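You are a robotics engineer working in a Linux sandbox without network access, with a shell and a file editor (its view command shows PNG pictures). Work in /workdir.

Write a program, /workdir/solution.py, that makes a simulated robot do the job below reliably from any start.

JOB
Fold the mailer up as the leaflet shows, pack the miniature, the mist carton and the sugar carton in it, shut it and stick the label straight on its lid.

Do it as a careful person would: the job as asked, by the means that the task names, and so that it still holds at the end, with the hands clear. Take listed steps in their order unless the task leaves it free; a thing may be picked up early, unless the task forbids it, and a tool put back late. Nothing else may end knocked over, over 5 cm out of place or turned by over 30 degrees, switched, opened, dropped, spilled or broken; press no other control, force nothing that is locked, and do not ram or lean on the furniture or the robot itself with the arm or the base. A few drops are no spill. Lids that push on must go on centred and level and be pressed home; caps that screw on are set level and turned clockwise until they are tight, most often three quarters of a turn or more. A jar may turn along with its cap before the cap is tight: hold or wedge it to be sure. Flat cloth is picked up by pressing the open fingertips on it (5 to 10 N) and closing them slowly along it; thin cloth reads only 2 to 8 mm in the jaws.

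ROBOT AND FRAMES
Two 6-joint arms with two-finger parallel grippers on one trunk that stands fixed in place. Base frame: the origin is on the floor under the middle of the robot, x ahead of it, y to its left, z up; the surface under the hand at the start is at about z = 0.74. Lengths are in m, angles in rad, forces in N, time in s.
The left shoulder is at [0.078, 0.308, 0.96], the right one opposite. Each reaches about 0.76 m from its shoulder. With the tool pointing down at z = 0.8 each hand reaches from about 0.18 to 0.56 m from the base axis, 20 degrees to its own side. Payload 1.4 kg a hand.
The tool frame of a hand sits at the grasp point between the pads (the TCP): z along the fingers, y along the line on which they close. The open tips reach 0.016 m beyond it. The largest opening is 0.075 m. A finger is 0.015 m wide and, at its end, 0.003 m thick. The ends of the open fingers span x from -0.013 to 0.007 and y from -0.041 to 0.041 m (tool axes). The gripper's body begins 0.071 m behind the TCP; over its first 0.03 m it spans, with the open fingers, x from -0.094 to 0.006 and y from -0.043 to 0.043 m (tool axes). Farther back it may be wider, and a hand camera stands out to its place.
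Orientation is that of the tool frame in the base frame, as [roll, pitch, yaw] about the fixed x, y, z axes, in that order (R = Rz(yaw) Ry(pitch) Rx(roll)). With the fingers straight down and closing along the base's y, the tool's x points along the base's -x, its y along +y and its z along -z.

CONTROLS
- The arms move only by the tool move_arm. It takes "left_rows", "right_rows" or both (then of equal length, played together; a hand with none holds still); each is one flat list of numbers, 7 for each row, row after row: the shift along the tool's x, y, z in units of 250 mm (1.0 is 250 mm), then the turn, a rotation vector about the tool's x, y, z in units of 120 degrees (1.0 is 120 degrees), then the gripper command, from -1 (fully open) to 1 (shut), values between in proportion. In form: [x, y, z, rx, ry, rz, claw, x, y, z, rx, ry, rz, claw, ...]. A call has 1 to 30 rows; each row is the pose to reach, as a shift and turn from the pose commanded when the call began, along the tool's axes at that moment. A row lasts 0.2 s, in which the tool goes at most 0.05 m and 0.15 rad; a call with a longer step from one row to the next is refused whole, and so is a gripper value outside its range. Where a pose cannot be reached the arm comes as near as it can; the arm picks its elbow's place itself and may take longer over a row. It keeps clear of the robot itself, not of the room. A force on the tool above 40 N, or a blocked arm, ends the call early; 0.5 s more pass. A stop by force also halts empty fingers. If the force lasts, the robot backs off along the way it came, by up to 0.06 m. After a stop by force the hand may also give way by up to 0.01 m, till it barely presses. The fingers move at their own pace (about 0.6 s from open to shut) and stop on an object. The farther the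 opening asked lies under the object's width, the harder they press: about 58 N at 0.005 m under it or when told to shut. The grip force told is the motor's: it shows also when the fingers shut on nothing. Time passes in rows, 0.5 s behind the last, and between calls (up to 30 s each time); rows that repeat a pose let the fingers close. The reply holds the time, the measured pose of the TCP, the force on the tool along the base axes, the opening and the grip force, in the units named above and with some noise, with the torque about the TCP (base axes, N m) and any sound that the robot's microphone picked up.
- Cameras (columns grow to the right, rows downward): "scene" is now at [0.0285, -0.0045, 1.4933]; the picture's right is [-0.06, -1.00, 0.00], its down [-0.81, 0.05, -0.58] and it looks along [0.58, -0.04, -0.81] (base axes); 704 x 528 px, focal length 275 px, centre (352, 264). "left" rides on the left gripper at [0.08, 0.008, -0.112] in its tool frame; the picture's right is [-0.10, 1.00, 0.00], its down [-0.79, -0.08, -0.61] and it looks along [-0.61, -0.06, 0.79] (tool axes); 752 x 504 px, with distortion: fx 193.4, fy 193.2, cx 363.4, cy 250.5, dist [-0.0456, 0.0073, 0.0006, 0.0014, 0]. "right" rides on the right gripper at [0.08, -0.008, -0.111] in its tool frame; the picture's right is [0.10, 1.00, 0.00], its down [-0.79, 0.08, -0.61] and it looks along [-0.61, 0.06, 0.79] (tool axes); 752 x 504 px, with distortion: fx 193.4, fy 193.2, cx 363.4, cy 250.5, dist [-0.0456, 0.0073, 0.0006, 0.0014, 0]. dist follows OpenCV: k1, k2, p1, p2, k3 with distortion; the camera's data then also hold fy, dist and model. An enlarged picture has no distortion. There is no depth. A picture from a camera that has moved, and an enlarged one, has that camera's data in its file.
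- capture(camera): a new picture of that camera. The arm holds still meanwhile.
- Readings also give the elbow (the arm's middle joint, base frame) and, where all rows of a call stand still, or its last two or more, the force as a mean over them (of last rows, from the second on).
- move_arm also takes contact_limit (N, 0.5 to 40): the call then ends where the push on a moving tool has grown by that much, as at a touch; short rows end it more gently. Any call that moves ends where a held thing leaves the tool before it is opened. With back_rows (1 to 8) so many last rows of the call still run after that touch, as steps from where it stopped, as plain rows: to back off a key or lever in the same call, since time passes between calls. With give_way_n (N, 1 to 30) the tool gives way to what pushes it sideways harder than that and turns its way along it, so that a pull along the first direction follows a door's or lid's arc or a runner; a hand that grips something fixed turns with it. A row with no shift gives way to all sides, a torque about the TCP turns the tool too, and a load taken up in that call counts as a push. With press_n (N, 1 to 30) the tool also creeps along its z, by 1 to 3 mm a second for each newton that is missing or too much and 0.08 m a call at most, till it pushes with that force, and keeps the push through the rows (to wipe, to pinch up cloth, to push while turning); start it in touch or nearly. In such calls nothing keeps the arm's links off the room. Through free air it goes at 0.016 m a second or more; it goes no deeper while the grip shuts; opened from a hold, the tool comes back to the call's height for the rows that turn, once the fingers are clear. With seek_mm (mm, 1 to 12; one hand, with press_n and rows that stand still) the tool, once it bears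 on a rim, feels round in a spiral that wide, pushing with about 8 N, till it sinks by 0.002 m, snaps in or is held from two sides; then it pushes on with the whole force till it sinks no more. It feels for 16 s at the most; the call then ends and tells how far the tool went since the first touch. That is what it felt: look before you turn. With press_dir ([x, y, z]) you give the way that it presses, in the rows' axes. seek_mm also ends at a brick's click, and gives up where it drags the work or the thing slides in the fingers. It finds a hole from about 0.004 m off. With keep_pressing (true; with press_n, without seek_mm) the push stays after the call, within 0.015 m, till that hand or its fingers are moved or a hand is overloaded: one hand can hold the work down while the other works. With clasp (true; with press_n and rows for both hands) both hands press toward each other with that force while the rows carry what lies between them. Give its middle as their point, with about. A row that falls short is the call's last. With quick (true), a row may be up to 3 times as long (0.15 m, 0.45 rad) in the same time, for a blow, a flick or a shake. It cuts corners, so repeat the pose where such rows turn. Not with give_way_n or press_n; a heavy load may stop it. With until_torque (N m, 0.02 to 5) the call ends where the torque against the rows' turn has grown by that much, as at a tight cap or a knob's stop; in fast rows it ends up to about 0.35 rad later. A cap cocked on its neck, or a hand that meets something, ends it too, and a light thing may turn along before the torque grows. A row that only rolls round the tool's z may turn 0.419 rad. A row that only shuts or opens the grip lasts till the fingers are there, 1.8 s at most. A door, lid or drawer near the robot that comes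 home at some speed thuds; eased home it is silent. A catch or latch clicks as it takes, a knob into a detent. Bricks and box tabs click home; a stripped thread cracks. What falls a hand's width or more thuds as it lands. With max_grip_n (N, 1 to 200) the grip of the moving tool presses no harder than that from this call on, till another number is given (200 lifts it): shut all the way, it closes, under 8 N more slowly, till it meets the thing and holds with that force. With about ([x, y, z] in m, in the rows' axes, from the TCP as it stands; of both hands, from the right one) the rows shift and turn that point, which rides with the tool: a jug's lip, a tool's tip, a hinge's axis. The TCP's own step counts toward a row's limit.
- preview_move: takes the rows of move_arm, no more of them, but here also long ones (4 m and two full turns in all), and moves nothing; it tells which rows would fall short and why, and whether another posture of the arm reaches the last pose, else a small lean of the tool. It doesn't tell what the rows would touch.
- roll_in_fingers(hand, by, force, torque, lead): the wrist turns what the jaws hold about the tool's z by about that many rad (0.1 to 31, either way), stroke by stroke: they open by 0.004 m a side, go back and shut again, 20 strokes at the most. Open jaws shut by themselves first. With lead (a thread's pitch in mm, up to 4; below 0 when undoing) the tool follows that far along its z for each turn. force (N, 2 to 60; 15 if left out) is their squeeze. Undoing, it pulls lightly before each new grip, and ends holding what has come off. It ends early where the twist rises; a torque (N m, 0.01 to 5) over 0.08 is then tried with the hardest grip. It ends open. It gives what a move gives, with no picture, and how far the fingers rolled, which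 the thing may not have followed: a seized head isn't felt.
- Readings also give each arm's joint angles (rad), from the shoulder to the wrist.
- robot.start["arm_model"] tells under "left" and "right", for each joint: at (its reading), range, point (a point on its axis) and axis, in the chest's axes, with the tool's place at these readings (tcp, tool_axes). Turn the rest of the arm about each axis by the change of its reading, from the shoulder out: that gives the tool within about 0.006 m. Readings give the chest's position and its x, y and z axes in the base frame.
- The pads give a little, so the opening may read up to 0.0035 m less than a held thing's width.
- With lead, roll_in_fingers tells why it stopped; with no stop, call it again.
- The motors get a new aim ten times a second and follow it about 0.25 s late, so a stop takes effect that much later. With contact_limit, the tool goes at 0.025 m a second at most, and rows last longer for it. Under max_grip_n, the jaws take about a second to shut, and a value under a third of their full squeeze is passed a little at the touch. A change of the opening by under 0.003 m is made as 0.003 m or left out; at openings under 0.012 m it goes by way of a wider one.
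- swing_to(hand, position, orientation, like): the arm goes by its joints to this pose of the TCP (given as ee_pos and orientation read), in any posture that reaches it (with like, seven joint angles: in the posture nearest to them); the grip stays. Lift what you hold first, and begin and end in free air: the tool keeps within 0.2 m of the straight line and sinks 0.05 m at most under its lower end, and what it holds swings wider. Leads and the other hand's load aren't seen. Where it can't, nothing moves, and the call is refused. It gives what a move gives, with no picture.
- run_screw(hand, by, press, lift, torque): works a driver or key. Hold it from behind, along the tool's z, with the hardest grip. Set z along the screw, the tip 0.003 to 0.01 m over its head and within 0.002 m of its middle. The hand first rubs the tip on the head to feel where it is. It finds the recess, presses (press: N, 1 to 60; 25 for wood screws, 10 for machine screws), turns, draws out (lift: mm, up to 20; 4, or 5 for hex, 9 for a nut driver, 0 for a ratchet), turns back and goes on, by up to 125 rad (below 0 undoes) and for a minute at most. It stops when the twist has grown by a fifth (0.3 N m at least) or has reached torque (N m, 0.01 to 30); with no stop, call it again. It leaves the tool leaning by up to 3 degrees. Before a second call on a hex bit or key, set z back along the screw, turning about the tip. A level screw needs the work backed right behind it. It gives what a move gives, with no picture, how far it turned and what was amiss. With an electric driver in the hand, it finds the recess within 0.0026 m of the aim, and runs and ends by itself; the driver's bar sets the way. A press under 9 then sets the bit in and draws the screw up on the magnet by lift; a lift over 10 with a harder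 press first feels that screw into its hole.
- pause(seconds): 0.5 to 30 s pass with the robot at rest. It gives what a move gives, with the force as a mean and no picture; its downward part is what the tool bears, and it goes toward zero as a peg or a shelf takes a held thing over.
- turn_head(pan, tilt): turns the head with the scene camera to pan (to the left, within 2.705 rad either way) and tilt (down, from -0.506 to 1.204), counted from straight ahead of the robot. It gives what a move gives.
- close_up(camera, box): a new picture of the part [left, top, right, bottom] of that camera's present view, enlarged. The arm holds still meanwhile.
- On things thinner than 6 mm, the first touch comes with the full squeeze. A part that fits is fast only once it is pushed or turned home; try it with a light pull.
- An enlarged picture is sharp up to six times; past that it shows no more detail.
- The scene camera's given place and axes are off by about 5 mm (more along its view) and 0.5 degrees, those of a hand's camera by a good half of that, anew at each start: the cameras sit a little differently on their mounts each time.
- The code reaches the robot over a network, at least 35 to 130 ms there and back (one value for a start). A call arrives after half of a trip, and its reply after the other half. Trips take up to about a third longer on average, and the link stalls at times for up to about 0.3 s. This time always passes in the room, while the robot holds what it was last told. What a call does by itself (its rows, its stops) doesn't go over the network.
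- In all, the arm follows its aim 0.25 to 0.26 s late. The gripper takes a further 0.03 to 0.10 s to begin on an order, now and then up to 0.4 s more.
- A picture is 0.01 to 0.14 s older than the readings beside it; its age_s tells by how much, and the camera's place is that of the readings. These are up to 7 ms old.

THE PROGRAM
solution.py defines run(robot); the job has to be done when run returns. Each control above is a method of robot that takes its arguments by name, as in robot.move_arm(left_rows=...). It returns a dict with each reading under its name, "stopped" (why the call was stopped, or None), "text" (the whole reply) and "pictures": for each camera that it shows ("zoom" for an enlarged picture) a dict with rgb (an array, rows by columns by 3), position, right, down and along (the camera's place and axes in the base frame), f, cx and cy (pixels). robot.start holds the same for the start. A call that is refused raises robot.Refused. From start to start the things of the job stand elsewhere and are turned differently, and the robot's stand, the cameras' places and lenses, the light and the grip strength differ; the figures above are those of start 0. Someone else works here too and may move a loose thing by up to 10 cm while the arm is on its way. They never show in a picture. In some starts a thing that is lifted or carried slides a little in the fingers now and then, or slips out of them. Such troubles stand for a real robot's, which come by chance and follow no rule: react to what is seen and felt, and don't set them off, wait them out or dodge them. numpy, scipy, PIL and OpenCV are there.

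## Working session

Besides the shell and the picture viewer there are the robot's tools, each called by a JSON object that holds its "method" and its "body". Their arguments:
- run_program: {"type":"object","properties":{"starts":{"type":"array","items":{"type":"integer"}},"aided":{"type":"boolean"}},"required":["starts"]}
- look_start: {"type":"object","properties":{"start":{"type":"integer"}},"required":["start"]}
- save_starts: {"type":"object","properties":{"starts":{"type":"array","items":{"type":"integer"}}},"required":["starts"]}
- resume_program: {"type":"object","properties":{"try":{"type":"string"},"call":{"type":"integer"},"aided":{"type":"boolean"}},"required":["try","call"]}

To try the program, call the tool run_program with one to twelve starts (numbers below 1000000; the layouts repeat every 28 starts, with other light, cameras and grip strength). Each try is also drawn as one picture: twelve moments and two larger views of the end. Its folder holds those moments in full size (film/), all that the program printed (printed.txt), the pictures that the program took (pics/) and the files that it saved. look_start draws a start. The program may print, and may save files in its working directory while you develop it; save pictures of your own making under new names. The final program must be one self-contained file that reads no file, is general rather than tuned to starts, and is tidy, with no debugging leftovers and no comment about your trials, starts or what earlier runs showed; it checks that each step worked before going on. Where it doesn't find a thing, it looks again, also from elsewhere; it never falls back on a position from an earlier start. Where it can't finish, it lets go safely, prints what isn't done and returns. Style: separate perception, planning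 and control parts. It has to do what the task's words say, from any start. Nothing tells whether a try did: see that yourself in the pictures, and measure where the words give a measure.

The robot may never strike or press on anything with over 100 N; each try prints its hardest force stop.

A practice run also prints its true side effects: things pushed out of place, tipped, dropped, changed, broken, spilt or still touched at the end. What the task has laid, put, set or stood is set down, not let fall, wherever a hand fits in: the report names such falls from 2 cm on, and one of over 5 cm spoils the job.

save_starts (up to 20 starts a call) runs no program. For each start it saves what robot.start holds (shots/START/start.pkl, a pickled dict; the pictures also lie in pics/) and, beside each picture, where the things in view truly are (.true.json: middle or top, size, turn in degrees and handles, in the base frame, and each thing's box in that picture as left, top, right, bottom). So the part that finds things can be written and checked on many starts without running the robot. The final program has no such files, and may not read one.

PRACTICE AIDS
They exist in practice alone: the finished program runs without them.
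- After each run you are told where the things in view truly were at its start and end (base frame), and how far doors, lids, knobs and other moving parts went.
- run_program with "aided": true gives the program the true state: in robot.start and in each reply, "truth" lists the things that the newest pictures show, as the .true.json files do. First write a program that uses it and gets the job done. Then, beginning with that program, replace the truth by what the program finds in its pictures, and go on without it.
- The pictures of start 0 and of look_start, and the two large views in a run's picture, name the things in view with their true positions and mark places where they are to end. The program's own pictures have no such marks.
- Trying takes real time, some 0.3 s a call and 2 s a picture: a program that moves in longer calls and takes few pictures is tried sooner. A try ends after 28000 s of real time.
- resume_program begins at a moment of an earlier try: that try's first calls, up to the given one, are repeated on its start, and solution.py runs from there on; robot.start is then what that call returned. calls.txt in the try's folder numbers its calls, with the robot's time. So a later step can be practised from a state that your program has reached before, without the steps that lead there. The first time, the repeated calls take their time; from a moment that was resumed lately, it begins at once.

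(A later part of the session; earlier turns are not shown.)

View /workdir/pics/m.png

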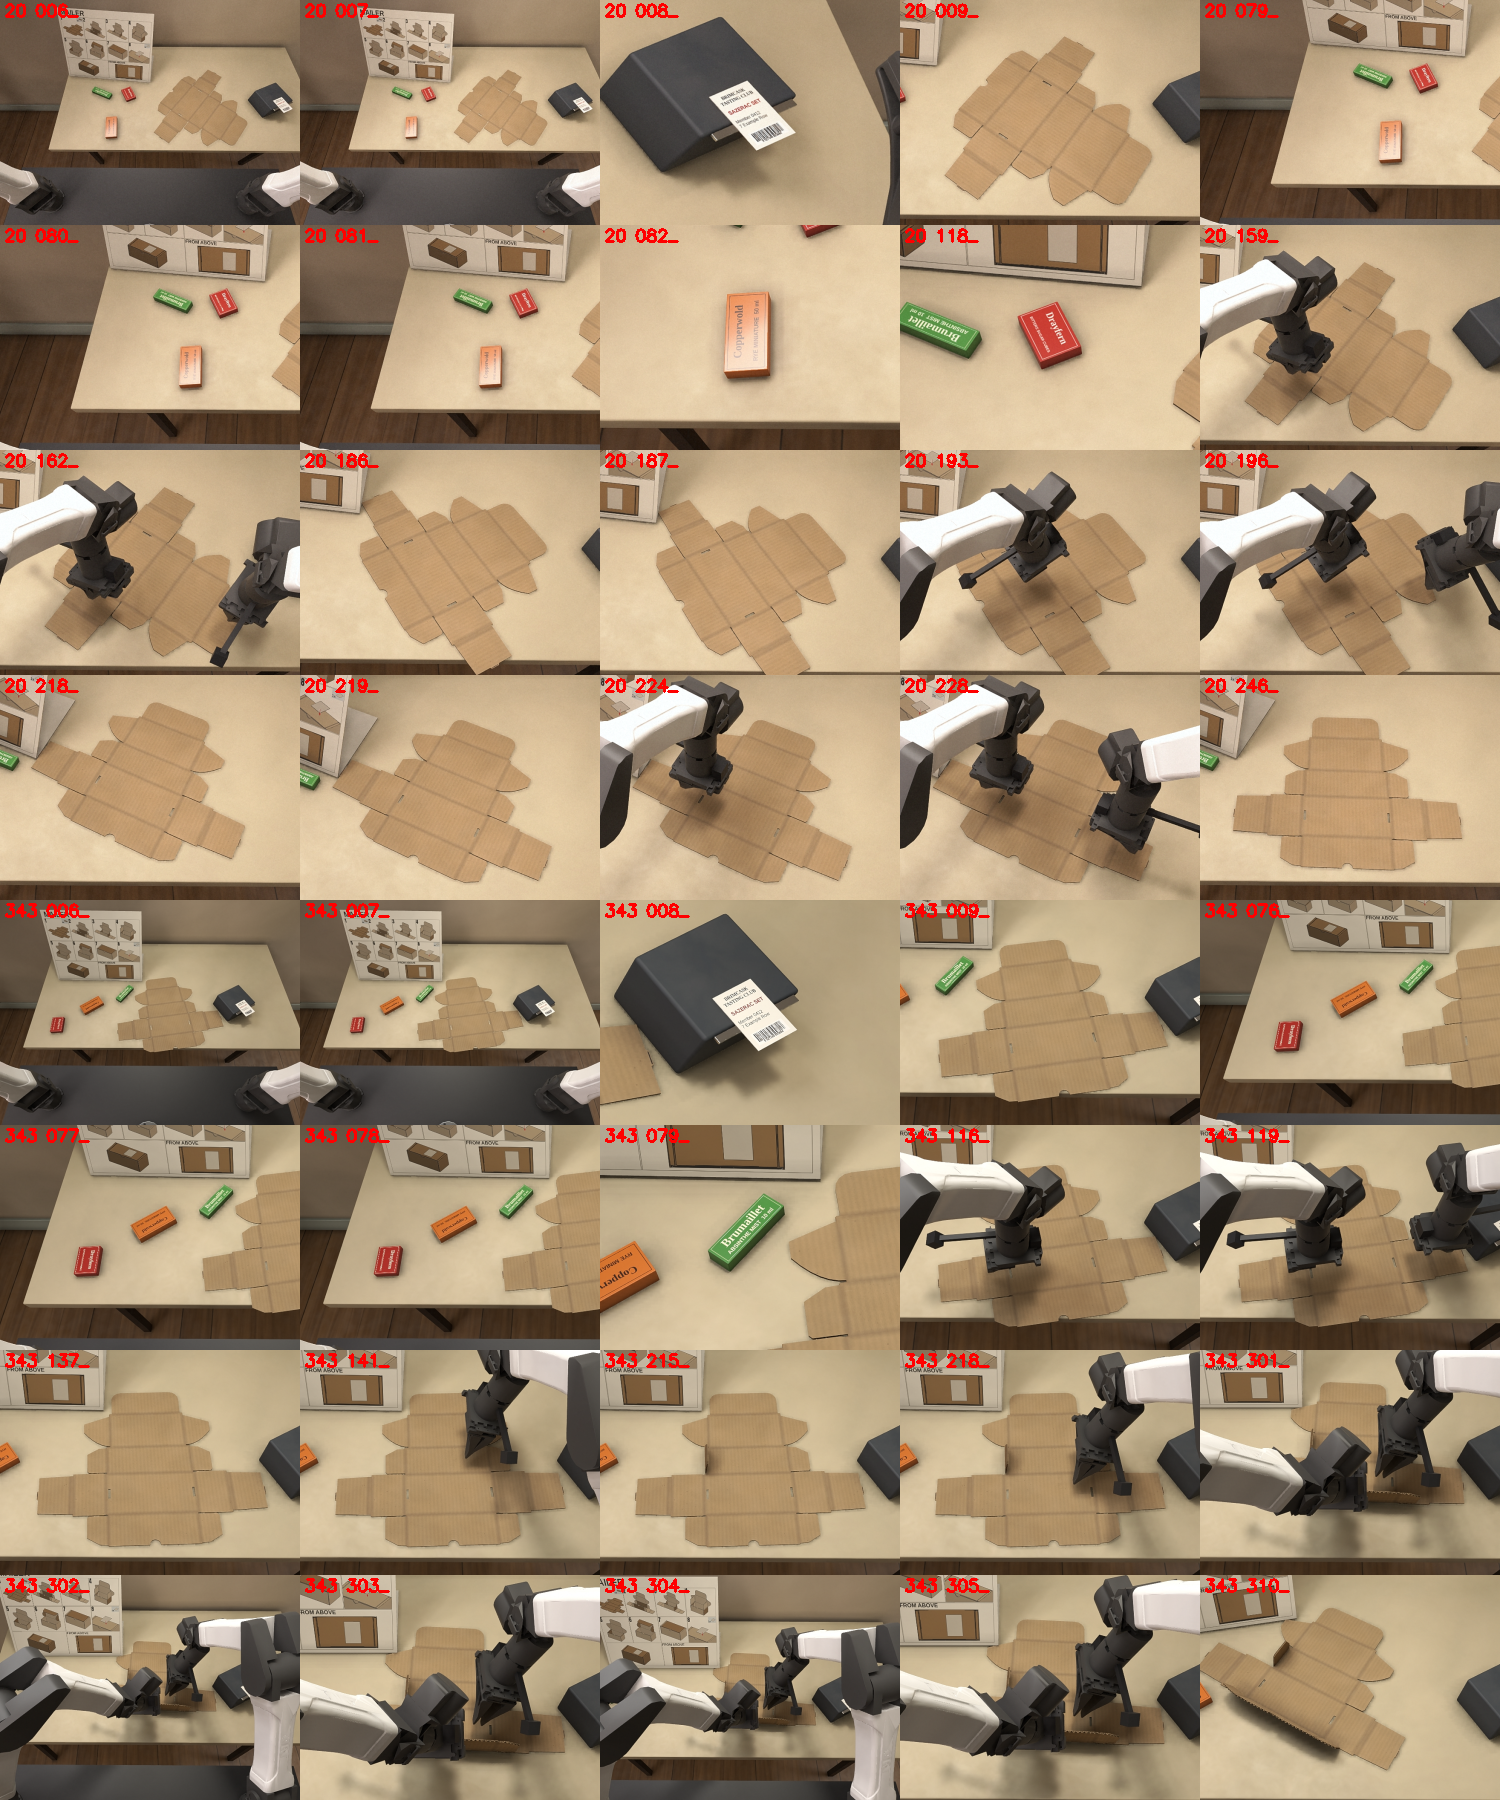

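```bash
cd /workdir
cat src/22_plan.py
```

```text
# ----------------------------------------------------------------------------------------------
# Planning: routes for the hands, places for the mailer and the cartons
# ----------------------------------------------------------------------------------------------

# The balls round a hand that the robot keeps off itself: middle and radius (mm), and whether they move with a finger.
HAND_BALLS = np.array([(1, 0, 6, 28, 1), (-5, 8, -34, 33, 1), (2, 20, -61, 26, 1), (-83, 13, -63, 34, 1),
                       (-88, 49, -78, 16, 0), (-9, 26, -66, 33, 0), (91, 0, -123, 31, 0), (-46, 0, -185, 44, 0)])
HEADROOM = 0.015          # between a hand at a carton and the mailer
HANDY = vec(0.36, 0.3, TABLE)   # where the left hand takes a carton most easily
WEIGHT, DRAG = 10., 4.6   # the push of a hand that drags the mailer: down and along, N
PLACES = flat(*np.array(list(product(np.arange(0.34, 0.49, 0.0125), np.arange(-0.16, 0.17, 0.02), range(-130, -55, 10)))).T)


def parked(model):
    return Aim(model.tool(inverse(model.hand, Frame([0.24, 0.52 * SIDE[model.hand], 1.0], DOWN))[0]), OPEN)


def body_room(model, tool, width):
    """How far a hand, as the motors read it, is from where the robot stops it before its platform and the arms' feet."""
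    middles = HAND_BALLS[:, :3] / 1000 + np.outer(HAND_BALLS[:, 4], width / 2 * BACK)
    x, y, z = np.moveaxis(tool(np.vstack([middles, middles * (1, -1, 1)])), -1, 0)
    platform = np.hypot(np.maximum(x - 0.145, 0), np.maximum(np.abs(z - 0.826) - 0.025, 0))
    foot = np.hypot(x - 0.078, np.abs(y) - 0.308) - 0.042
    return (np.minimum(platform, foot) - np.tile(HAND_BALLS[:, 3], 2) / 1000).min(-1) - model.shyness


def ease(model, aim, frames, table):
    """How much room an arm has for an aim given in these frames: 1 is plenty, 0 is none."""
    tool = frames @ aim.frame
    q, room = model.solve(tool)
    rooms = [room / 0.15]
    if table:
        rooms.append((table.clearance(tool(hand_hull(round(aim.width * 500)))).min(-1) - 0.006) / 0.025)
        rooms.append(table.clearance(model.wrist_motor(q, tool)[..., None, :] + 0.034 * BALL).min(-1) / 0.02)
    told = aim.frame
    if aim.push.any():
        usual = flat(0.41, 0., -90.) if frames.p.ndim > 1 else frames
        q = inverse(model.hand, usual @ aim.frame)[0]
        told = usual.inverse() @ forward(model.hand, q + levers(model.hand, q) @ usual.R @ aim.push / STIFFNESS)
        rooms.append(model.solve(frames @ told)[1] / 0.1)
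    margin = 0.0003 * np.linalg.norm(aim.push)
    rooms.append((body_room(model, model.foot(model.x).inverse() @ frames @ told, aim.width) - margin) / 0.022)
    return np.minimum(np.min(rooms, 0), 1.)


def thinned(aims):
    """Those of the aims that differ enough from each other."""
    kept, marks = [], np.zeros((0, 12))
    for aim in aims:
        mark = np.r_[aim.frame(0.1 * np.eye(3)).ravel(), 0.003 * aim.push]
        if np.all(np.abs(marks - mark).max(1) > 0.009):
            kept, marks = kept + [aim], np.vstack([marks, mark])
    return kept


class Demands:
    """The room that a step takes: the hands' aims and the mailer's shape in the mailer's frame, and whether it fetches a carton."""

    def __init__(self, aims, shape, fetches, models, table):
        self.aims, self.shape, self.models, self.table = {hand: thinned(aims[hand]) for hand in HANDS}, shape, models, table
        self.corners, self.fetches = shape.corners, fetches
        low = [aim.frame(np.vstack(hand_pieces(round(aim.width * 500)))) for hand in HANDS for aim in self.aims[hand]]
        points = np.vstack([shape.points, *low])
        self.footprint = np.unique(np.round(points[points[:, 2] < 0.034] * (100, 100, 0)), axis=0) / 100
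        self.costs = self.cost(PLACES)

    def cost(self, frames):
        least = np.minimum(self.table.clearance(frames(self.corners)).min(1) / 0.02,
                           self.table.inside(frames(self.shape.outline('floor'))).min(1) / 0.025)
        least = np.minimum(least, 1.)
        for hand in HANDS:
            for aim in self.aims[hand]:
                left = least > -0.5
                if left.any():
                    least[left] = np.minimum(least[left], ease(self.models[hand], aim, frames[left], self.table))
        askew = ((frames.p[:, 0] - 0.41) / 0.15) ** 2 + ((frames.p[:, 0] - 0.41) / 0.09) ** 6 + (wrap(frames.yaw + 90) / 70) ** 2
        return 6 * (1 - np.maximum(least, -0.5)) ** 3 + 20 * (least < 0) + askew + 6 * self.fetches * np.maximum(frames.p[:, 1], 0)


def plan_places(here, demands, reluctance):
    """A place for the mailer for each of the coming steps: with room to work, and few moves between them."""
    spots = Frame(np.vstack([PLACES.p, [here.p]]), np.concatenate([PLACES.R, [here.R]]))
    ahead = [np.zeros(len(spots.p))]
    for step in demands[::-1]:
        ahead.insert(0, np.r_[step.costs, step.cost(spots[-1:])] + np.minimum(ahead[0], ahead[0].min() + 1.2))
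    places = [here]
    for costs in ahead[:-1]:
        way = np.linalg.norm(spots.p - places[-1].p, axis=1) + np.abs(wrap(spots.yaw - places[-1].yaw)) / 400
        places.append(spots[np.argmin(costs + (way > 1e-6) * (reluctance if len(places) == 1 else 1.) + 2 * way)])
    return places[1:]


def slide_path(box, target, table):
    """Frames that take the mailer to a place, clear of what stands on the table and never far over its edge."""
    points = Mailer(Frame(), box.angles).points[::4]
    middle, turn = points.mean(0) * (1, 1, 0), wrap(target.yaw - box.frame.yaw)
    first, last = box.frame(middle), target(middle)
    share = np.linspace(0, 1, 4 + int(abs(turn) / 6 + np.linalg.norm(last - first) / 0.02))
    best = (-np.inf, None)
    for bow in [np.zeros(3), *lattice((-0.1, -0.12, 0), (0.1, 0.12, 0), 0.025)]:
        for angle in [turn] + [turn - 360 * np.sign(turn)] * int(abs(turn) > 120):
            x, y, _ = (first + share[:, None] * (last - first) + np.minimum(4 * np.minimum(share, 1 - share), 1)[:, None] * bow).T
            path = flat(x, y, box.frame.yaw + share * angle) @ Frame(-middle)
            room = np.minimum(table.clearance(path(points)).min(1), np.minimum(x - table.front, x - 0.25) - 0.04)
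            score = np.mean(np.minimum(room, 0.015) + 3 * np.minimum(room, 0)) - 0.02 * np.linalg.norm(bow) - abs(angle) * 1e-5
            best = max(best, (score, path), key=lambda pair: pair[0])
    return best[1]


def stroke_length(model, aim, path, table):
    """For how many frames of a path a hand can keep an aim; the fraction added tells the room that it has to spare."""
    room = np.min([ease(model, aim, path, table), ease(model, aim.shifted(0.025 * UP), path, table),
                   body_room(model, model.foot(model.x).inverse() @ path @ aim.frame, aim.width) / 0.04,
                   table.inside(path(aim.tips[None]))[:, 0] / 0.04], 0)
    count = np.argmin(np.r_[room > np.clip(room[0] - 0.1, 0.25, 0.55), False])
    return count + 0.45 * room[:max(count, 1)].min()


def slide_grip(obstacles, touches, path):
    """An aim for each hand, in the mailer's frame, with which they can drag it farthest, and how far that is; or None."""
    options, models = {hand: [] for hand in HANDS}, {hand: obstacles[hand].model for hand in HANDS}
    for hand in HANDS:
        for aim in (touch.of(hand) for touch in touches):
            length = stroke_length(models[hand], aim, path, obstacles[hand].table)
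            if length >= 2 and obstacles[hand].clearance(aim.carried(path[0]).shifted(0.02 * UP)) > 0.011:
                options[hand].append((length, aim))

    def merit(pair):
        (a, left), (b, right) = pair
        return min(int(a), int(b)) + 6 * (min(a % 1, 0.3) + min(b % 1, 0.3)) + 4 * min(np.linalg.norm(left.tips - right.tips), 0.3)

    for (a, left), (b, right) in sorted(product(*options.values()), key=merit, reverse=True):
        grip, count = {'left': left, 'right': right}, min(int(a), int(b))
        if np.linalg.norm(left.tips - right.tips) > 0.13:
            bodies = ([np.vstack(models[hand].parts(models[hand].solve(path[k] @ aim.frame)[0], aim.width))
                       for hand, aim in grip.items()] for k in (0, count // 2, count - 1))
            if all(cKDTree(one).query(two, distance_upper_bound=0.1)[0].min() > 0.05 for one, two in bodies):
                return grip, count
    return None


class Obstacles:
    """What one arm, with what it carries, has to keep clear of."""

    def __init__(self, model, table, points, other_arm, cargo=np.zeros((0, 3))):
        self.model, self.table, self.cargo = model, table, cargo
        self.things, self.other_arm = cKDTree(points), cKDTree(other_arm)

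    def clearance(self, aim):
        q, room = self.model.solve(aim.frame)
        body = np.vstack([*self.model.parts(q, aim.width)[1:], aim.frame(self.cargo)])
        return min(self.things.query(body, distance_upper_bound=0.03)[0].min() - 0.002, self.table.clearance(body).min(),
                   self.other_arm.query(body, distance_upper_bound=0.06)[0].min() - 0.02, body[:, 2].min() - TABLE,
                   body_room(self.model, forward(self.model.hand, q), aim.width) + 0.005, 20 * room)

    def headroom(self, aim):
        """How far all but the fingertips stay from the things on the straight way down to an aim."""
        body = np.vstack(self.model.parts(self.model.solve(aim.frame)[0], aim.width)[1:])
        body = body[body[:, 2] > TABLE + 0.045]
        return min(self.things.query(body + up * UP, distance_upper_bound=0.03)[0].min() for up in np.arange(0, 0.16, 0.02))

    def raised(self, aim, way, height):
        """The straight way out of an aim till the fingertips are that high, as far as the arm reaches."""
        line = [aim]
        for distance in steps(0, max(0., TABLE + height - aim.tips[2]) / max(way[2], 0.5), 0.025):
            if self.model.solve(aim.shifted(distance * way).frame)[1] < 0.04:
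                break
            line.append(aim.shifted(distance * way))
        return line

    def swing(self, first, last):
        """The way between two aims on which the joints turn evenly."""
        a, b = (self.model.solve(aim.frame)[0] for aim in (first, last))
        return [Aim(self.model.tool(a + s * (b - a)), first.width + s * (last.width - first.width))
                for s in steps(0, 1, 0.085 / max(np.abs(b - a).max(), 0.085))]

    def route(self, start, target):
        """Aims that lead from one to another without a touch."""
        ends = [(aim.tips, self.clearance(aim)) for aim in (start, target)]

        def spare(aim):
            return self.clearance(aim) - min(0.022, *(room + 0.25 * np.linalg.norm(aim.tips - tips) - 0.004 for tips, room in ends))

        best = (-0.014, None)
        detours = [[]] + [[Aim(Frame([x, y * SIDE[self.model.hand], z], DOWN), start.width)]
                          for x, y, z in ((0.3, 0.3, 0.93), (0.27, 0.2, 0.97), (0.24, 0.5, 0.97))]
        for detour, height, upright in product(detours, (0, 0.05, 0.09, 0.13, 0.18, 0.24), (True, False)):
            out, into = (self.raised(aim, UP if upright else -aim.frame.R[:, 2], height) for aim in (start, target))
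            stops = [out[-1], *detour, into[-1]]
            path = out[1:] + sum(map(self.swing, stops, stops[1:]), []) + into[-2::-1]
            worst = 0.
            for aim in path:
                worst = min(worst, spare(aim))
                if worst <= best[0]:
                    break
            if worst == 0:
                return path
            best = max(best, (worst, path), key=lambda pair: pair[0])
        if best[1] is None:
            if globals().get('WHY'): WHY(self, start, target)  # DEV
            raise Trouble(f'the {self.model.hand} hand finds no free way')
        return best[1]


def jaw_room(size):
    return min(75., 1000 * size[1] + 24)


def choose_grasp(obstacles, carton, leans=(0, 10, 20, 30, 38)):
    """The carton's frame, turned the way the hand takes it, and the hand's lean; or None."""
    best = (0., None)
    for lean, flip in product(leans, (0, 180)):
        frame = carton.frame @ Frame(R=rz(flip))
        aims = [round_carton(carton.size, lean, jaw_room(carton.size), up) for up in (0, 45)]
        room = min(ease(obstacles.model, aim, frame, obstacles.table) for aim in aims)
        if room > 0.42 and obstacles.headroom(aims[0].carried(frame)) > HEADROOM:
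            room = min(room, 0.6, obstacles.clearance(aims[0].carried(frame).shifted(0.006 * UP)) / 0.004 - 1)
            best = max(best, (room - lean / 300, (frame, lean)), key=lambda pair: pair[0])
    return best[1]


def helpful_shifts(obstacles, carton):
    """Shifts of a carton, the best first: it touches nothing, and it can be taken afterwards or at least lies nearer."""
    table, here = obstacles.table, carton.frame.p
    gap = min(0.006, obstacles.things.query(carton.points)[0].min() - 0.001)
    room = min(0., table.clearance(carton.points).min() - 0.001)
    rated = []
    for length, heading in product((0.04, 0.07, 0.1, 0.15), range(0, 360, 20)):
        shift = length * vec(cos(heading), sin(heading), 0)
        swept = np.vstack([carton.points + s * shift for s in steps(0, 1.1, 0.2)])
        if table.clearance(swept).min() > room and table.inside(here + shift) > 0.03:
            taken = all(choose_grasp(obstacles, Block(Frame(s * shift) @ carton.frame, carton.size)) for s in (1, 0.7))
            merit = 1 - length if taken else np.linalg.norm(HANDY - here) - np.linalg.norm(HANDY - here - shift)
            if merit > 0.025:
                rated.append((merit + (obstacles.things.query(swept, distance_upper_bound=0.01)[0].min() > gap), shift))
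    return [shift for _, shift in sorted(rated, key=lambda pair: -pair[0])]


def choose_drag(obstacles, carton):
    """A hand, its touch on a carton that cannot be taken where it lies, and the shift to give it; or None."""
    def room(hand, touch, shift):
        way = flat(*np.outer((0, 0.3, 0.6, 1), shift[:2]).T, np.zeros(4), 0.)
        near = obstacles[hand]
        least = min(ease(near.model, touch.shifted(up * UP), way, near.table).min() for up in (0, 0.025))
        if least < 0.3 or near.clearance(touch) < 0.01:
            return 0.
        return min(least, *(0.3 * near.headroom(touch.shifted(p)) / HEADROOM for p in np.unique(way.p, axis=0)))

    top = 1000 * carton.frame(carton.size * UP)
    ways = [pose(top, (lean * cos(side), lean * sin(side)), camera) for lean, side, camera in product((15, 35, 55), *[range(0, 360, 45)] * 2)]
    rated = [(room(hand, touch, np.zeros(3)), hand, touch) for touch in ways for hand in HANDS]
    rated = sorted((entry for entry in rated if entry[0] > 0.3), key=lambda entry: -min(entry[0], 0.9))[:40]
    for shift in helpful_shifts(obstacles['left'], carton) if rated else ():
        behind = 0.2 * carton.size[1] * unit(shift)   # a touch ahead of the middle would tip it over
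        for _, hand, touch in rated:
            if room(hand, touch.shifted(-behind), shift) > 0.3:
                return hand, touch.shifted(-behind), shift
    return None


def within_reach(obstacles, carton):
    return bool(choose_grasp(obstacles['left'], carton) or choose_drag(obstacles, carton))


def place_apart(demands, carton):
    """The place at which the mailer leaves the hands most room at a carton."""
    apart = np.linalg.norm(PLACES(demands.shape.points[::8])[..., :2] - carton.frame.p[:2], axis=-1).min(1)
    clear = demands.table.clearance(PLACES(demands.corners)).min(1) > 0.01
    return PLACES[np.argmax(clear + np.minimum(apart, 0.2) - 0.001 * demands.costs)]


def free_spot(obstacles, carton, lean, busy, upright):
    """Where a carton held with that lean can be set down off the busy part of the table, if need be for an upright hand; or None."""
    table, model = obstacles.table, obstacles.model
    spots = flat(*np.array(list(product(np.arange(0.2, 0.66, 0.015), np.arange(0.1, 0.66, 0.015), range(0, 360, 30)))).T)
    outline = lattice(carton.size * (-0.5, -0.5, 0), carton.size * (0.5, 0.5, 0), 0.025)
    spots = spots[np.minimum(table.inside(spots(outline)) - 0.008, table.clearance(spots(outline)) - 0.03).min(1) > 0]
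    for aim in (round_carton(carton.size, angle, jaw_room(carton.size), up) for angle in {lean, 0 if upright else lean} for up in (0, 45)):
        spots = spots[ease(model, aim, spots, table) > 0.6]
    apart = cKDTree(busy[:, :2]).query(spots(outline)[..., :2], distance_upper_bound=0.045)[0].min(1)
    way = np.linalg.norm(spots.p - carton.frame.p, axis=1) + np.abs(wrap(spots.yaw - carton.frame.yaw)) / 2000
    for k in np.argsort(0.04 * way - np.minimum(apart, 0.04))[:600]:
        aim = round_carton(carton.size, lean, jaw_room(carton.size)).carried(spots[k])
        if apart[k] > 0.02 and obstacles.clearance(aim.shifted(0.006 * UP)) > 0.008 and obstacles.headroom(aim) > HEADROOM + 0.012:
            return spots[k]
    return None
```

```bash
cd /workdir && cat src/32_hand.py; sed -n 1,135p src/40_fold.py
```

```text
class Hand:
    """One hand at work. It takes the right hand's poses in the mailer's frame, or its own in a given frame."""

    def __init__(self, job, name, frame=None):
        self.job, self.name, self.frame, self.rig, self.arm = job, name, frame, job.rig, job.rig.arms[name]

    def within(self, frame):
        return Hand(self.job, self.name, frame)

    def placed(self, aim):
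        return aim.carried(self.frame) if self.frame else aim.of(self.name).carried(self.job.box.frame)

    @property
    def side(self):
        """The letter that ends the names of the panels on its side."""
        return self.name[0].upper()

    @property
    def aim(self):
        if self.frame:
            return self.arm.aim.carried(self.frame.inverse())
        return self.arm.aim.carried(self.job.box.frame.inverse()).of(self.name)

    @property
    def clicks(self):
        return self.rig.clicks

    @property
    def lag(self):
        return self.arm.lag

    def holds(self, width):
        """Whether the jaws have stopped on a thing of that width (mm)."""
        return abs(1000 * self.arm.width - width + 1) < 5

    def go(self, *aims, speed=0.12, **options):
        self.rig.move(speed, options, **{self.name: [self.placed(aim) for aim in aims]})

    def reach(self, aim):
        """Go to an aim in free air by a way that touches nothing."""
        self.rig.move(0.2, **{self.name: self.job.obstacles(self.name).route(self.arm.aim.eased, self.placed(aim))})

    def follow(self, aims, most, speed=0.05):
        """Go from aim to aim against what resists, pushing along the way by up to most (N) harder than planned."""
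        extra, last = 0., self.arm.aim
        for aim in map(self.placed, aims):
            way, last = unit(aim.tips - last.tips), aim
            for _ in range(3):
                self.rig.move(speed, **{self.name: [aim.pushing(aim.push + extra * way)]})
                extra = np.clip(extra + 0.8 * self.arm.lacking @ way, -1., most)
                self.job.trace(self, extra, way)  # DEV
                if self.arm.lag @ way < 0.005 or extra == most:
                    break

    def feel(self, touch):
        """Touch the table, and correct the arm's model for the height that the fingertip finds."""
        self.go(touch.shifted(0.005 * UP))
        self.go(touch.pushing(-4 * UP), speed=0.03)
        self.job.note(f'felt {self.arm.lag[2] * 1000:.1f}')
        self.arm.shift(np.clip(self.arm.lag[2], -0.004, 0.004))
        self.go(touch.shifted(0.003 * UP), speed=0.04)

    def settle(self):
        self.rig.settle(self.name)

    def wait(self, seconds):
        self.rig.take(self.rig.robot.pause(seconds=seconds))

    def park(self):
        rest = parked(self.arm.model)
        if np.linalg.norm(self.arm.aim.tips - rest.tips) > 0.02:
            self.within(Frame()).reach(rest.opened(0) if self.name in self.job.held else rest)

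    def hover(self, aim):
        """Reach an aim just short of the mailer, and make sure that it is still there."""
        for _ in range(3):
            self.reach(aim)
            self.job.observe()
            if np.linalg.norm(self.aim.tips - aim.tips) < 0.008:
                return
        raise Trouble('the mailer does not stay in its place')

    def press(self, touch, force):
        """Hold the mailer down."""
        self.hover(touch.shifted(0.02 * UP))
        self.go(touch.shifted(0.008 * UP), touch, touch.pushing(-force * UP), speed=0.04)
        self.rig.brace = self.name

    def lift_off(self):
        self.rig.brace = None
        self.go(self.aim.eased, self.aim.eased.shifted(0.02 * UP), speed=0.06)


class StandIn(Hand):
    """Notes the aims that a motion asks of a hand instead of taking them."""

    def __init__(self, job, name):
        self.job, self.name, self.rig, self.aims = job, name, self, []

    @property
    def aim(self):
        return self.aims[-1]

    @property
    def clicks(self):
        return len(self.aims)

    def holds(self, width):
        return True

    def go(self, *aims, **options):
        self.aims += aims

    def follow(self, aims, most, speed=None):
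        self.aims += aims

    def idle(self, *arguments):
        """Nothing to note."""

    reach = hover = feel = go
    lag = np.zeros(3)
    settle = wait = park = idle


class Rehearsal:
    """Goes through a step's motions without the robot to find the room that they take."""

    def __init__(self, job, step, box):
        self.box, self.skew, self.held = box, job.skew, {}
        hands = [StandIn(self, hand) for hand in HANDS]
        step.motions(*hands)
        aims = {hand.name: [aim.of(hand.name) for aim in hand.aims] for hand in hands}
        self.demands = Demands(aims, box, isinstance(step, Packing), job.models, job.table)

    def observe(self, **expected):
        self.box = self.box.folded(**expected)

    def back_angle(self):
        return self.box.angles['back']

    def lies_flat(self, panel):
        return False

    def label_offset(self, expected):
        return None
    def note(self, *a, **k): pass  # DEV
    def keep(self, *a, **k): pass  # DEV


# ----------------------------------------------------------------------------------------------
# Control: the motions of folding
# ----------------------------------------------------------------------------------------------

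RAISED = 22.   # from this angle on, a finger surely gets under a panel
ATTEMPTS = 4


def lift_edge(hand, panel, ear):
    """Bend a flat ear up a little by the friction of a fingertip on its edge, so that a finger gets under it; gives its angle."""
    start, ear = panel.at(0, -0.4, press=0, clear=7), ear + hand.side
    for squeeze in (7., 8.5, 8.5):
        if hand.job.box.angles[ear] >= RAISED:
            break
        hand.reach(start.shifted(0.025 * UP))
        hand.feel(start)
        edge = [panel.at(0, -0.4, force, 0) for force in (0, 1, squeeze)]
        hand.go(start, *(aim.pushing(aim.push - 2 * UP) for aim in edge), speed=0.02)
        hand.job.note('edge', hand)
        hand.follow([panel.at(angle, -0.4, squeeze) for angle in steps(0, 36, 9)], 5, speed=0.02)
        hand.job.note('lifted', hand)
        slipped = np.linalg.norm(hand.lag[:2]) > 0.015
        hand.go(panel.at(36, -0.4, press=0), panel.at(36, 0, press=0, clear=25), speed=0.04)
        if not slipped:
            break
        hand.job.observe([ear])
    return hand.job.box.angles[ear]


def swing_over(hand, panel, first, last, most):
    """Get a finger behind a panel that stands at an angle, swing it over its crease and let it spring back."""
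    depth = panel.depth(first)
    hand.reach(panel.at(first, depth, press=0, clear=15, up=12))
    hand.go(panel.at(first, depth, press=0, clear=15), speed=0.06)
    hand.settle()
    hand.go(panel.at(first, depth, press=0), panel.at(first, depth, 3), speed=0.04)
    hand.job.note('behind', hand)
    hand.follow([panel.at(angle, np.interp(angle, (first, first + 40), (depth, 14)), np.interp(angle, (20, 60), (3, 0)))
                 for angle in steps(first, last, 12)], most)
    hand.job.note('over', hand)
    hand.wait(6)
    hand.go(*(panel.at(angle, 14, press=0) for angle in steps(last, 70, 12)), speed=0.08)
    hand.go(hand.aim.shifted((10 * panel.way + 45 * UP) / 1000))
    hand.park()


def fold_back_ear(hand, holder):
    holder.press(fingertip((35, 76), (20, 0)), 22)
    angle = lift_edge(hand, BACK_EAR_EDGE, 'back ear')
    swing_over(hand, BACK_EAR, max(angle - 12, 12), 165, 6)
    holder.lift_off()


def tilt_front_wall(hand):
    """Raise the wall a little by its ear."""
    width = np.interp(lift_edge(hand, FRONT_EAR_EDGE, 'front ear'), (25, 45), (30, 50))
    hand.job.note('ear set', hand)
    hand.reach(under_front_ear(150, 30, width))
    hand.feel(under_front_ear(150, 1.1, width))
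    hand.go(under_front_ear(142, 3.3, width), under_front_ear(120, 4, width), speed=0.04)
    hand.job.note('under', hand)
    if np.linalg.norm(hand.lag) > 0.009:
        raise Trouble('the finger does not get under the ear')
    clamp = pose(on('front earR', (108, -80, 1.5), **{'front earR': 35}), (55, 0))
    hand.go(clamp.opened(12), clamp, clamp, speed=0.05)
    hand.go(*(clamp.carried(turning('front', 0, a)) for a in steps(0, 33, 6)), speed=0.05)
    hand.job.note('33', hand)
    hand.wait(3)
    loose = clamp.carried(turning('front', 0, 15)).opened(30)
    hand.go(clamp.carried(turning('front', 0, 15)), loose, loose.shifted(mm(45, 0, 35)), speed=0.08)
    hand.job.note('wall set', hand)


def fold_front_wall(hand, holder):
    holder.press(fingertip((45, 20), (22, 0)), 22)
    angle = hand.job.box.angles['front']
    if angle < RAISED:
        tilt_front_wall(hand)
    swing_over(hand, FRONT_WALL, max(angle - 12, 12), 155, 10)
    holder.lift_off()


def fold_front_ear(hand, holder):
    holder.press(fingertip((140, 0), (5, 0)), 15)
    hand.reach(on_front_ear(0, 44, 55, 85))
    hand.go(on_front_ear(0, 44, 0, 85))
    hand.go(on_front_ear(0, 10, 0, 87), on_front_ear(20), speed=0.06)
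    hand.go(*(on_front_ear(a) for a in steps(20, 162, 10)), speed=0.1)
    hand.job.note('162', hand)
    hand.wait(8)
    hand.go(*(on_front_ear(a) for a in steps(162, 90, 15)), on_front_ear(90, 25), on_front_ear(90, 25, 55))
    hand.park()
    holder.lift_off()


def hold_front_wall(hand):
    hand.hover(on_front_wall(90, 44, y=-50))
    hand.go(on_front_wall(width=44, y=-50))
    hand.go(on_front_wall(width=10), on_front_wall(), on_front_wall(), on_front_wall(down=12), speed=0.05)


def raise_back_wall(hand, angle):
    """Turn the wall up by its ear, in strokes between which it springs back; the hand ends holding it and pressing the mailer down."""
    wall = 0 if angle < 12 else min(angle + 4, 80)
    hand.reach(on_back_ear(wall, 0, 30, 40))
    hand.go(on_back_ear(wall, 0, 30))
    while True:
        turn = 91 - wall if wall > 40 else min(60, 87.4 - wall)
        hand.go(on_back_ear(wall, 0, 12), on_back_ear(wall, 0), on_back_ear(wall, 0), speed=0.05)
        hand.go(*(on_back_ear(wall + a, a) for a in steps(0, turn, 6)), speed=0.08)
        hand.job.note('turned', hand)
        if wall > 40:
            break
        hand.wait(4)
        rest = 0.6 * (wall + turn - 11)
        hand.go(*(on_back_ear(wall + a, a) for a in steps(turn, rest - wall, 8)), on_back_ear(rest, rest - wall, 14), on_back_ear(rest, 0, 14))
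        wall = rest
    hand.go(hand.aim.pushing(-20 * UP), speed=0.04)


def release_ear(hand):
    loose = hand.aim.eased.opened(16)
    hand.go(hand.aim.eased, loose, speed=0.05)
    hand.go(loose.shifted(mm(0, -40, 60)))


def bend_lid_back(hand):
    hand.reach(against_lid(0, 30))
    hand.go(against_lid(0, 4), *(against_lid(a) for a in steps(0, -50, 8)), speed=0.08)
    hand.job.note('lid back', hand)
    hand.wait(3)
    hand.go(*(against_lid(a, 5) for a in steps(-50, -10, 10)), against_lid(0, 25))
```

```bash
cd /workdir && sed -n 280,312p runs/102_start343/calls.txt | cut -c1-260; cat src/30_rig.py; python3 - <<'E'
import cv2,numpy as np
ims=[cv2.resize(cv2.imread(f'runs/102_start343/pics/{n}_zoom.png'),(704,528)) for n in (301,310)]
cv2.imwrite('pics/m.png',np.hstack(ims))
E
```

```text
280 295.0 s close_up
281 296.9 s close_up
282 297.1 s preview_move
283 299.8 s move_arm
284 299.9 s capture
285 300.1 s preview_move
286 301.1 s move_arm
287 301.1 s preview_move
288 301.9 s move_arm
289 302.0 s preview_move
290 302.8 s move_arm
291 302.8 s preview_move
292 303.8 s move_arm
293 303.9 s preview_move
294 307.2 s move_arm
295 307.3 s preview_move
296 308.5 s move_arm
297 308.9 s preview_move
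298 313.0 s move_arm
299 313.1 s preview_move
300 314.1 s move_arm
301 314.2 s preview_move
302 315.0 s move_arm
303 315.1 s preview_move
304 316.4 s move_arm
305 316.5 s preview_move
306 317.7 s move_arm
307 317.8 s preview_move
308 318.6 s move_arm
309 318.6 s preview_move
310 319.6 s move_arm
311 319.7 s preview_move
312 322.3 s move_arm


# ----------------------------------------------------------------------------------------------
# Control
# ----------------------------------------------------------------------------------------------

FRICTION = vec(.0045, .012, .0095, .007, .0075, .006)   # how far each joint stays behind its command, rad
BACKLASH = vec(.003, .0007, .0007, .0009, .0026, .002)
TOO_CLOSE = 'a hand comes too close to the robot'


class Arm:
    """One arm's state: what it was told, and what that takes to overcome friction."""

    def __init__(self, hand, reply):
        self.hand, self.model = hand, ArmModel(hand)
        self.read(reply)
        self.lash = np.zeros(6)
        self.restart(Aim(self.reading, self.width))

    def read(self, reply):
        angles = reply[self.hand + '_orientation']
        self.reading = Frame(reply[self.hand + '_ee_pos'], Rotation.from_euler('xyz', angles).as_matrix())
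        self.q = inverse(self.hand, self.reading)[0]
        self.width = reply[self.hand + '_gripper_width']
        self.force = vec(*reply[self.hand + '_contact_force'])

    def restart(self, command):
        self.command, self.goal, self.lead = command, self.q, np.zeros(6)
        self.aim = Aim(self.tool, command.width)

    @property
    def true_q(self):
        return self.q - self.lash

    @property
    def tool(self):
        return self.model.tool(self.true_q)

    @property
    def lag(self):
        """How far the fingertips are from their aim."""
        return self.aim.tips - self.tool(vec(0, 0, TIP))

    @property
    def lacking(self):
        """The further push that would bring the fingertips to their aim."""
        arms = levers(self.hand, self.q)
        return np.linalg.solve(arms.T @ (arms / STIFFNESS[:, None]), self.lag)

    @property
    def parts(self):
        return self.model.parts(self.true_q, self.width)

    def refit(self, sights):
        fit_arm(self.model, sights)
        self.aim = Aim(self.model.tool(self.goal), self.aim.width)

    def shift(self, height):
        self.model.x = self.model.x + height * np.eye(len(self.model.x))[2]
        self.aim = self.aim.shifted(height * UP)

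    def advance(self, aim):
        """Carry the plan on to an aim; gives what the motors have to be told for it."""
        goal, _ = self.model.solve(aim.frame)
        joints = chain(self.hand, goal)[1]
        friction = FRICTION + vec(0, 0.019, 0, 0, 0, 0) * (np.linalg.norm(joints[4] - joints[0]) - 0.35)
        limit = np.maximum(friction, np.abs(self.lead) - np.abs(goal - self.goal))
        self.lead = np.clip(self.lead + 3 * (goal - self.goal), -limit, limit)
        self.lash = np.clip(self.lash + (goal - self.goal), -BACKLASH, BACKLASH)
        self.goal, self.aim = goal, aim
        give = levers(self.hand, goal) @ aim.push / STIFFNESS
        for share in np.linspace(1, 0, 21):
            told = forward(self.hand, np.clip(goal + self.lead + self.lash + share * give, Q_LO + 0.01, Q_HI - 0.01))
            room = body_room(self.model, told, aim.width) - 0.003
            if room > 0:
                break
        return Aim(told, aim.width).shifted(vec(max(-room, 0), 0, 0))

    def rows(self, commands):
        """move_arm's rows for these commands."""
        rows, origin = [], self.command.frame.inverse()
        for command in commands:
            step = origin @ command.frame
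            rows += [*(step.p / 0.25), *(logv(step.R) / np.radians(120)), np.clip(1 - 2 * command.width / OPEN, -1, 1)]
        return [float(v) for v in rows]


def cut(here, plans, shift, turn, jaw):
    """Cut the hands' lists of aims into steps of limited size; the k-th aims of both are reached together."""
    paths = {hand: [] for hand in plans}
    for k in range(max(map(len, plans.values()))):
        there = {hand: plan[k] if k < len(plan) and plan[k] else here[hand] for hand, plan in plans.items()}
        count = 1
        for hand in plans:
            step = here[hand].frame.inverse() @ there[hand].frame
            count = max(count, np.linalg.norm(step.p) / shift, np.linalg.norm(logv(step.R)) / turn,
                        abs(there[hand].width - here[hand].width) / jaw,
                        np.linalg.norm(there[hand].push - here[hand].push) / 2.5)
        count = int(np.ceil(count - 1e-6))
        for hand in plans:
            paths[hand] += [here[hand].toward(there[hand], (i + 1) / count) for i in range(count)]
        here = there
    return paths


class Rig:
    """The robot, moved and read in the table's frame."""

    def __init__(self, robot):
        self.robot, self.reply = robot, robot.start
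        self.arms = {hand: Arm(hand, robot.start) for hand in HANDS}
        self.eye_error = Frame()
        self.overview = None
        self.brace = None   # the hand that holds the mailer down and pushes against the other
        self.clicks = 0

    def take(self, reply):
        self.reply = reply
        self.clicks += 'click' in reply['text'].partition('heard')[2]
        for arm in self.arms.values():
            arm.read(reply)

    def move(self, speed=0.12, options=None, **plans):
        """Take the hands through their lists of aims. A stop drops both hands' pushes, which are taken up again."""
        for hand, other in zip(HANDS, HANDS[::-1]):
            held = self.arms[hand].aim
            if hand == self.brace and hand not in plans:
                plans[hand] = [held.pushing(held.push * UP - aim.push * (0.5, 0.5, 0)) for aim in plans[other]]
        for _ in range(8):
            paths = cut({hand: self.arms[hand].aim for hand in plans}, plans, 0.2 * speed, min(0.12, 0.04 + 0.6 * speed), 0.026)
            for hand, path in paths.items():
                rooms = [self.arms[hand].model.solve(aim.frame)[1] for aim in path]
                if min(rooms) < 0:
                    raise Trouble(f'the {hand} hand cannot reach {np.round(path[np.argmin(rooms)].frame.p, 3)}')
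            pressing = {hand: [arm.aim] for hand, arm in self.arms.items() if hand not in plans and arm.aim.push.any()}
            plans, hitch = self.play(paths, options or {})
            if not plans:
                return
            if hitch != TOO_CLOSE and 'left the tool' not in hitch:
                break
            if pressing:
                self.move(0.06, **pressing)
        raise Trouble(f'a move was stopped ({hitch})')

    def play(self, paths, options):
        """Send the rows for these paths; gives what a stop has left of them, and its reason."""
        commands = {hand: [self.arms[hand].advance(aim) for aim in path] for hand, path in paths.items()}
        commands = cut({hand: self.arms[hand].command for hand in paths}, commands, 0.049, 0.148, OPEN)
        first, count = 0, len(next(iter(commands.values())))
        while first < count:
            batch = self.approved({hand: part[first:first + 30] for hand, part in commands.items()})
            if batch is None:
                return {hand: path[first * len(path) // count:] for hand, path in paths.items()}, TOO_CLOSE
            self.take(self.robot.move_arm(**self.rows(batch), **options))
            if self.reply['stopped']:
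                row = re.search(r'row (\d+)', self.reply['stopped'])
                done = min(first + (int(row[1]) - 1 if row else 0), count - 1)
                for hand, arm in self.arms.items():
                    arm.restart(Aim(arm.reading, (commands[hand][done] if hand in paths else arm.command).width))
                return {hand: path[done * len(path) // count:] for hand, path in paths.items()}, self.reply['stopped']
            for hand, part in batch.items():
                self.arms[hand].command = part[-1]
            first += len(part)
        return None, None

    def rows(self, batch):
        return {hand + '_rows': self.arms[hand].rows(part) for hand, part in batch.items()}

    def approved(self, batch):
        """As many of these commands as the robot can follow; it judges by the jaws' present opening, so the rest may do later.

        None where a hand comes too close to the robot's body; that hand keeps farther off from then on."""
        while True:
            verdict = self.robot.preview_move(**self.rows(batch))['text']
            if 'fall short' not in verdict:
                return batch
            row = int(re.search(r'row (\d+)', verdict)[1])
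            if row <= 2:
                break
            batch = {hand: part[:row - 2] for hand, part in batch.items()}
        for hand in batch:
            self.arms[hand].restart(self.arms[hand].command)
        for hand, part in batch.items():
            model = self.arms[hand].model
            room = body_room(model, part[row - 1].frame, self.arms[hand].width)
            if f'{hand} hand would' in verdict and 'body' in verdict and room + model.shyness < 0.018:
                model.shyness += max(room, 0) + 0.002
                return None
        raise Trouble(verdict)

    def settle(self, *hands, tolerance=0.0012, tries=2):
        """Take out what friction has left between a free hand and its aim."""
        for _ in range(tries):
            off = [h for h in hands if np.linalg.norm(self.arms[h].tool.p - self.arms[h].aim.frame.p) > tolerance]
            if not off:
                return
            for hand in off:
                arm = self.arms[hand]
                error = arm.goal - arm.true_q
                reverse = (error * arm.lead < 0) & (np.abs(error) > 0.002)
                arm.lead = np.where(reverse, np.sign(error) * 0.85 * FRICTION, arm.lead + error)
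            self.play({hand: [self.arms[hand].aim] for hand in off}, {})

    def turn_head(self, pan, tilt):
        self.take(self.robot.turn_head(pan=pan, tilt=tilt))
        self.eye_error = Frame()

    def look(self, point=None, size=None):
        """A picture from the head camera: all of it, or enlarged to show size (m, top to bottom) round a point."""
        if point is None:
            view = self.overview = View(self.robot.capture(camera='scene')['pictures']['scene'])
        else:
            whole = self.overview
            radius = max(size / 2 * whole.f[0] / ((point - whole.frame.p) @ whole.frame.R[:, 2]), 30) * vec(4 / 3, 1)
            radius = np.minimum(radius, whole.size / 2)
            middle = np.clip(whole.project(point), radius, whole.size - radius)
            box = [int(round(v)) for v in (*(middle - radius), *(middle + radius))]
            view = View(self.robot.close_up(camera='scene', box=box)['pictures']['zoom'])
        view.frame = self.eye_error @ view.frame
        return view

    def hand_view(self, hand):
        """A picture from a hand's camera, and that camera's mount on the tool."""
        arm = self.arms[hand]
        view = View(self.robot.capture(camera=hand)['pictures'][hand])
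        mount = arm.reading.inverse() @ view.frame
        view.frame = arm.model.camera(arm.true_q, mount)
        return view, mount
```

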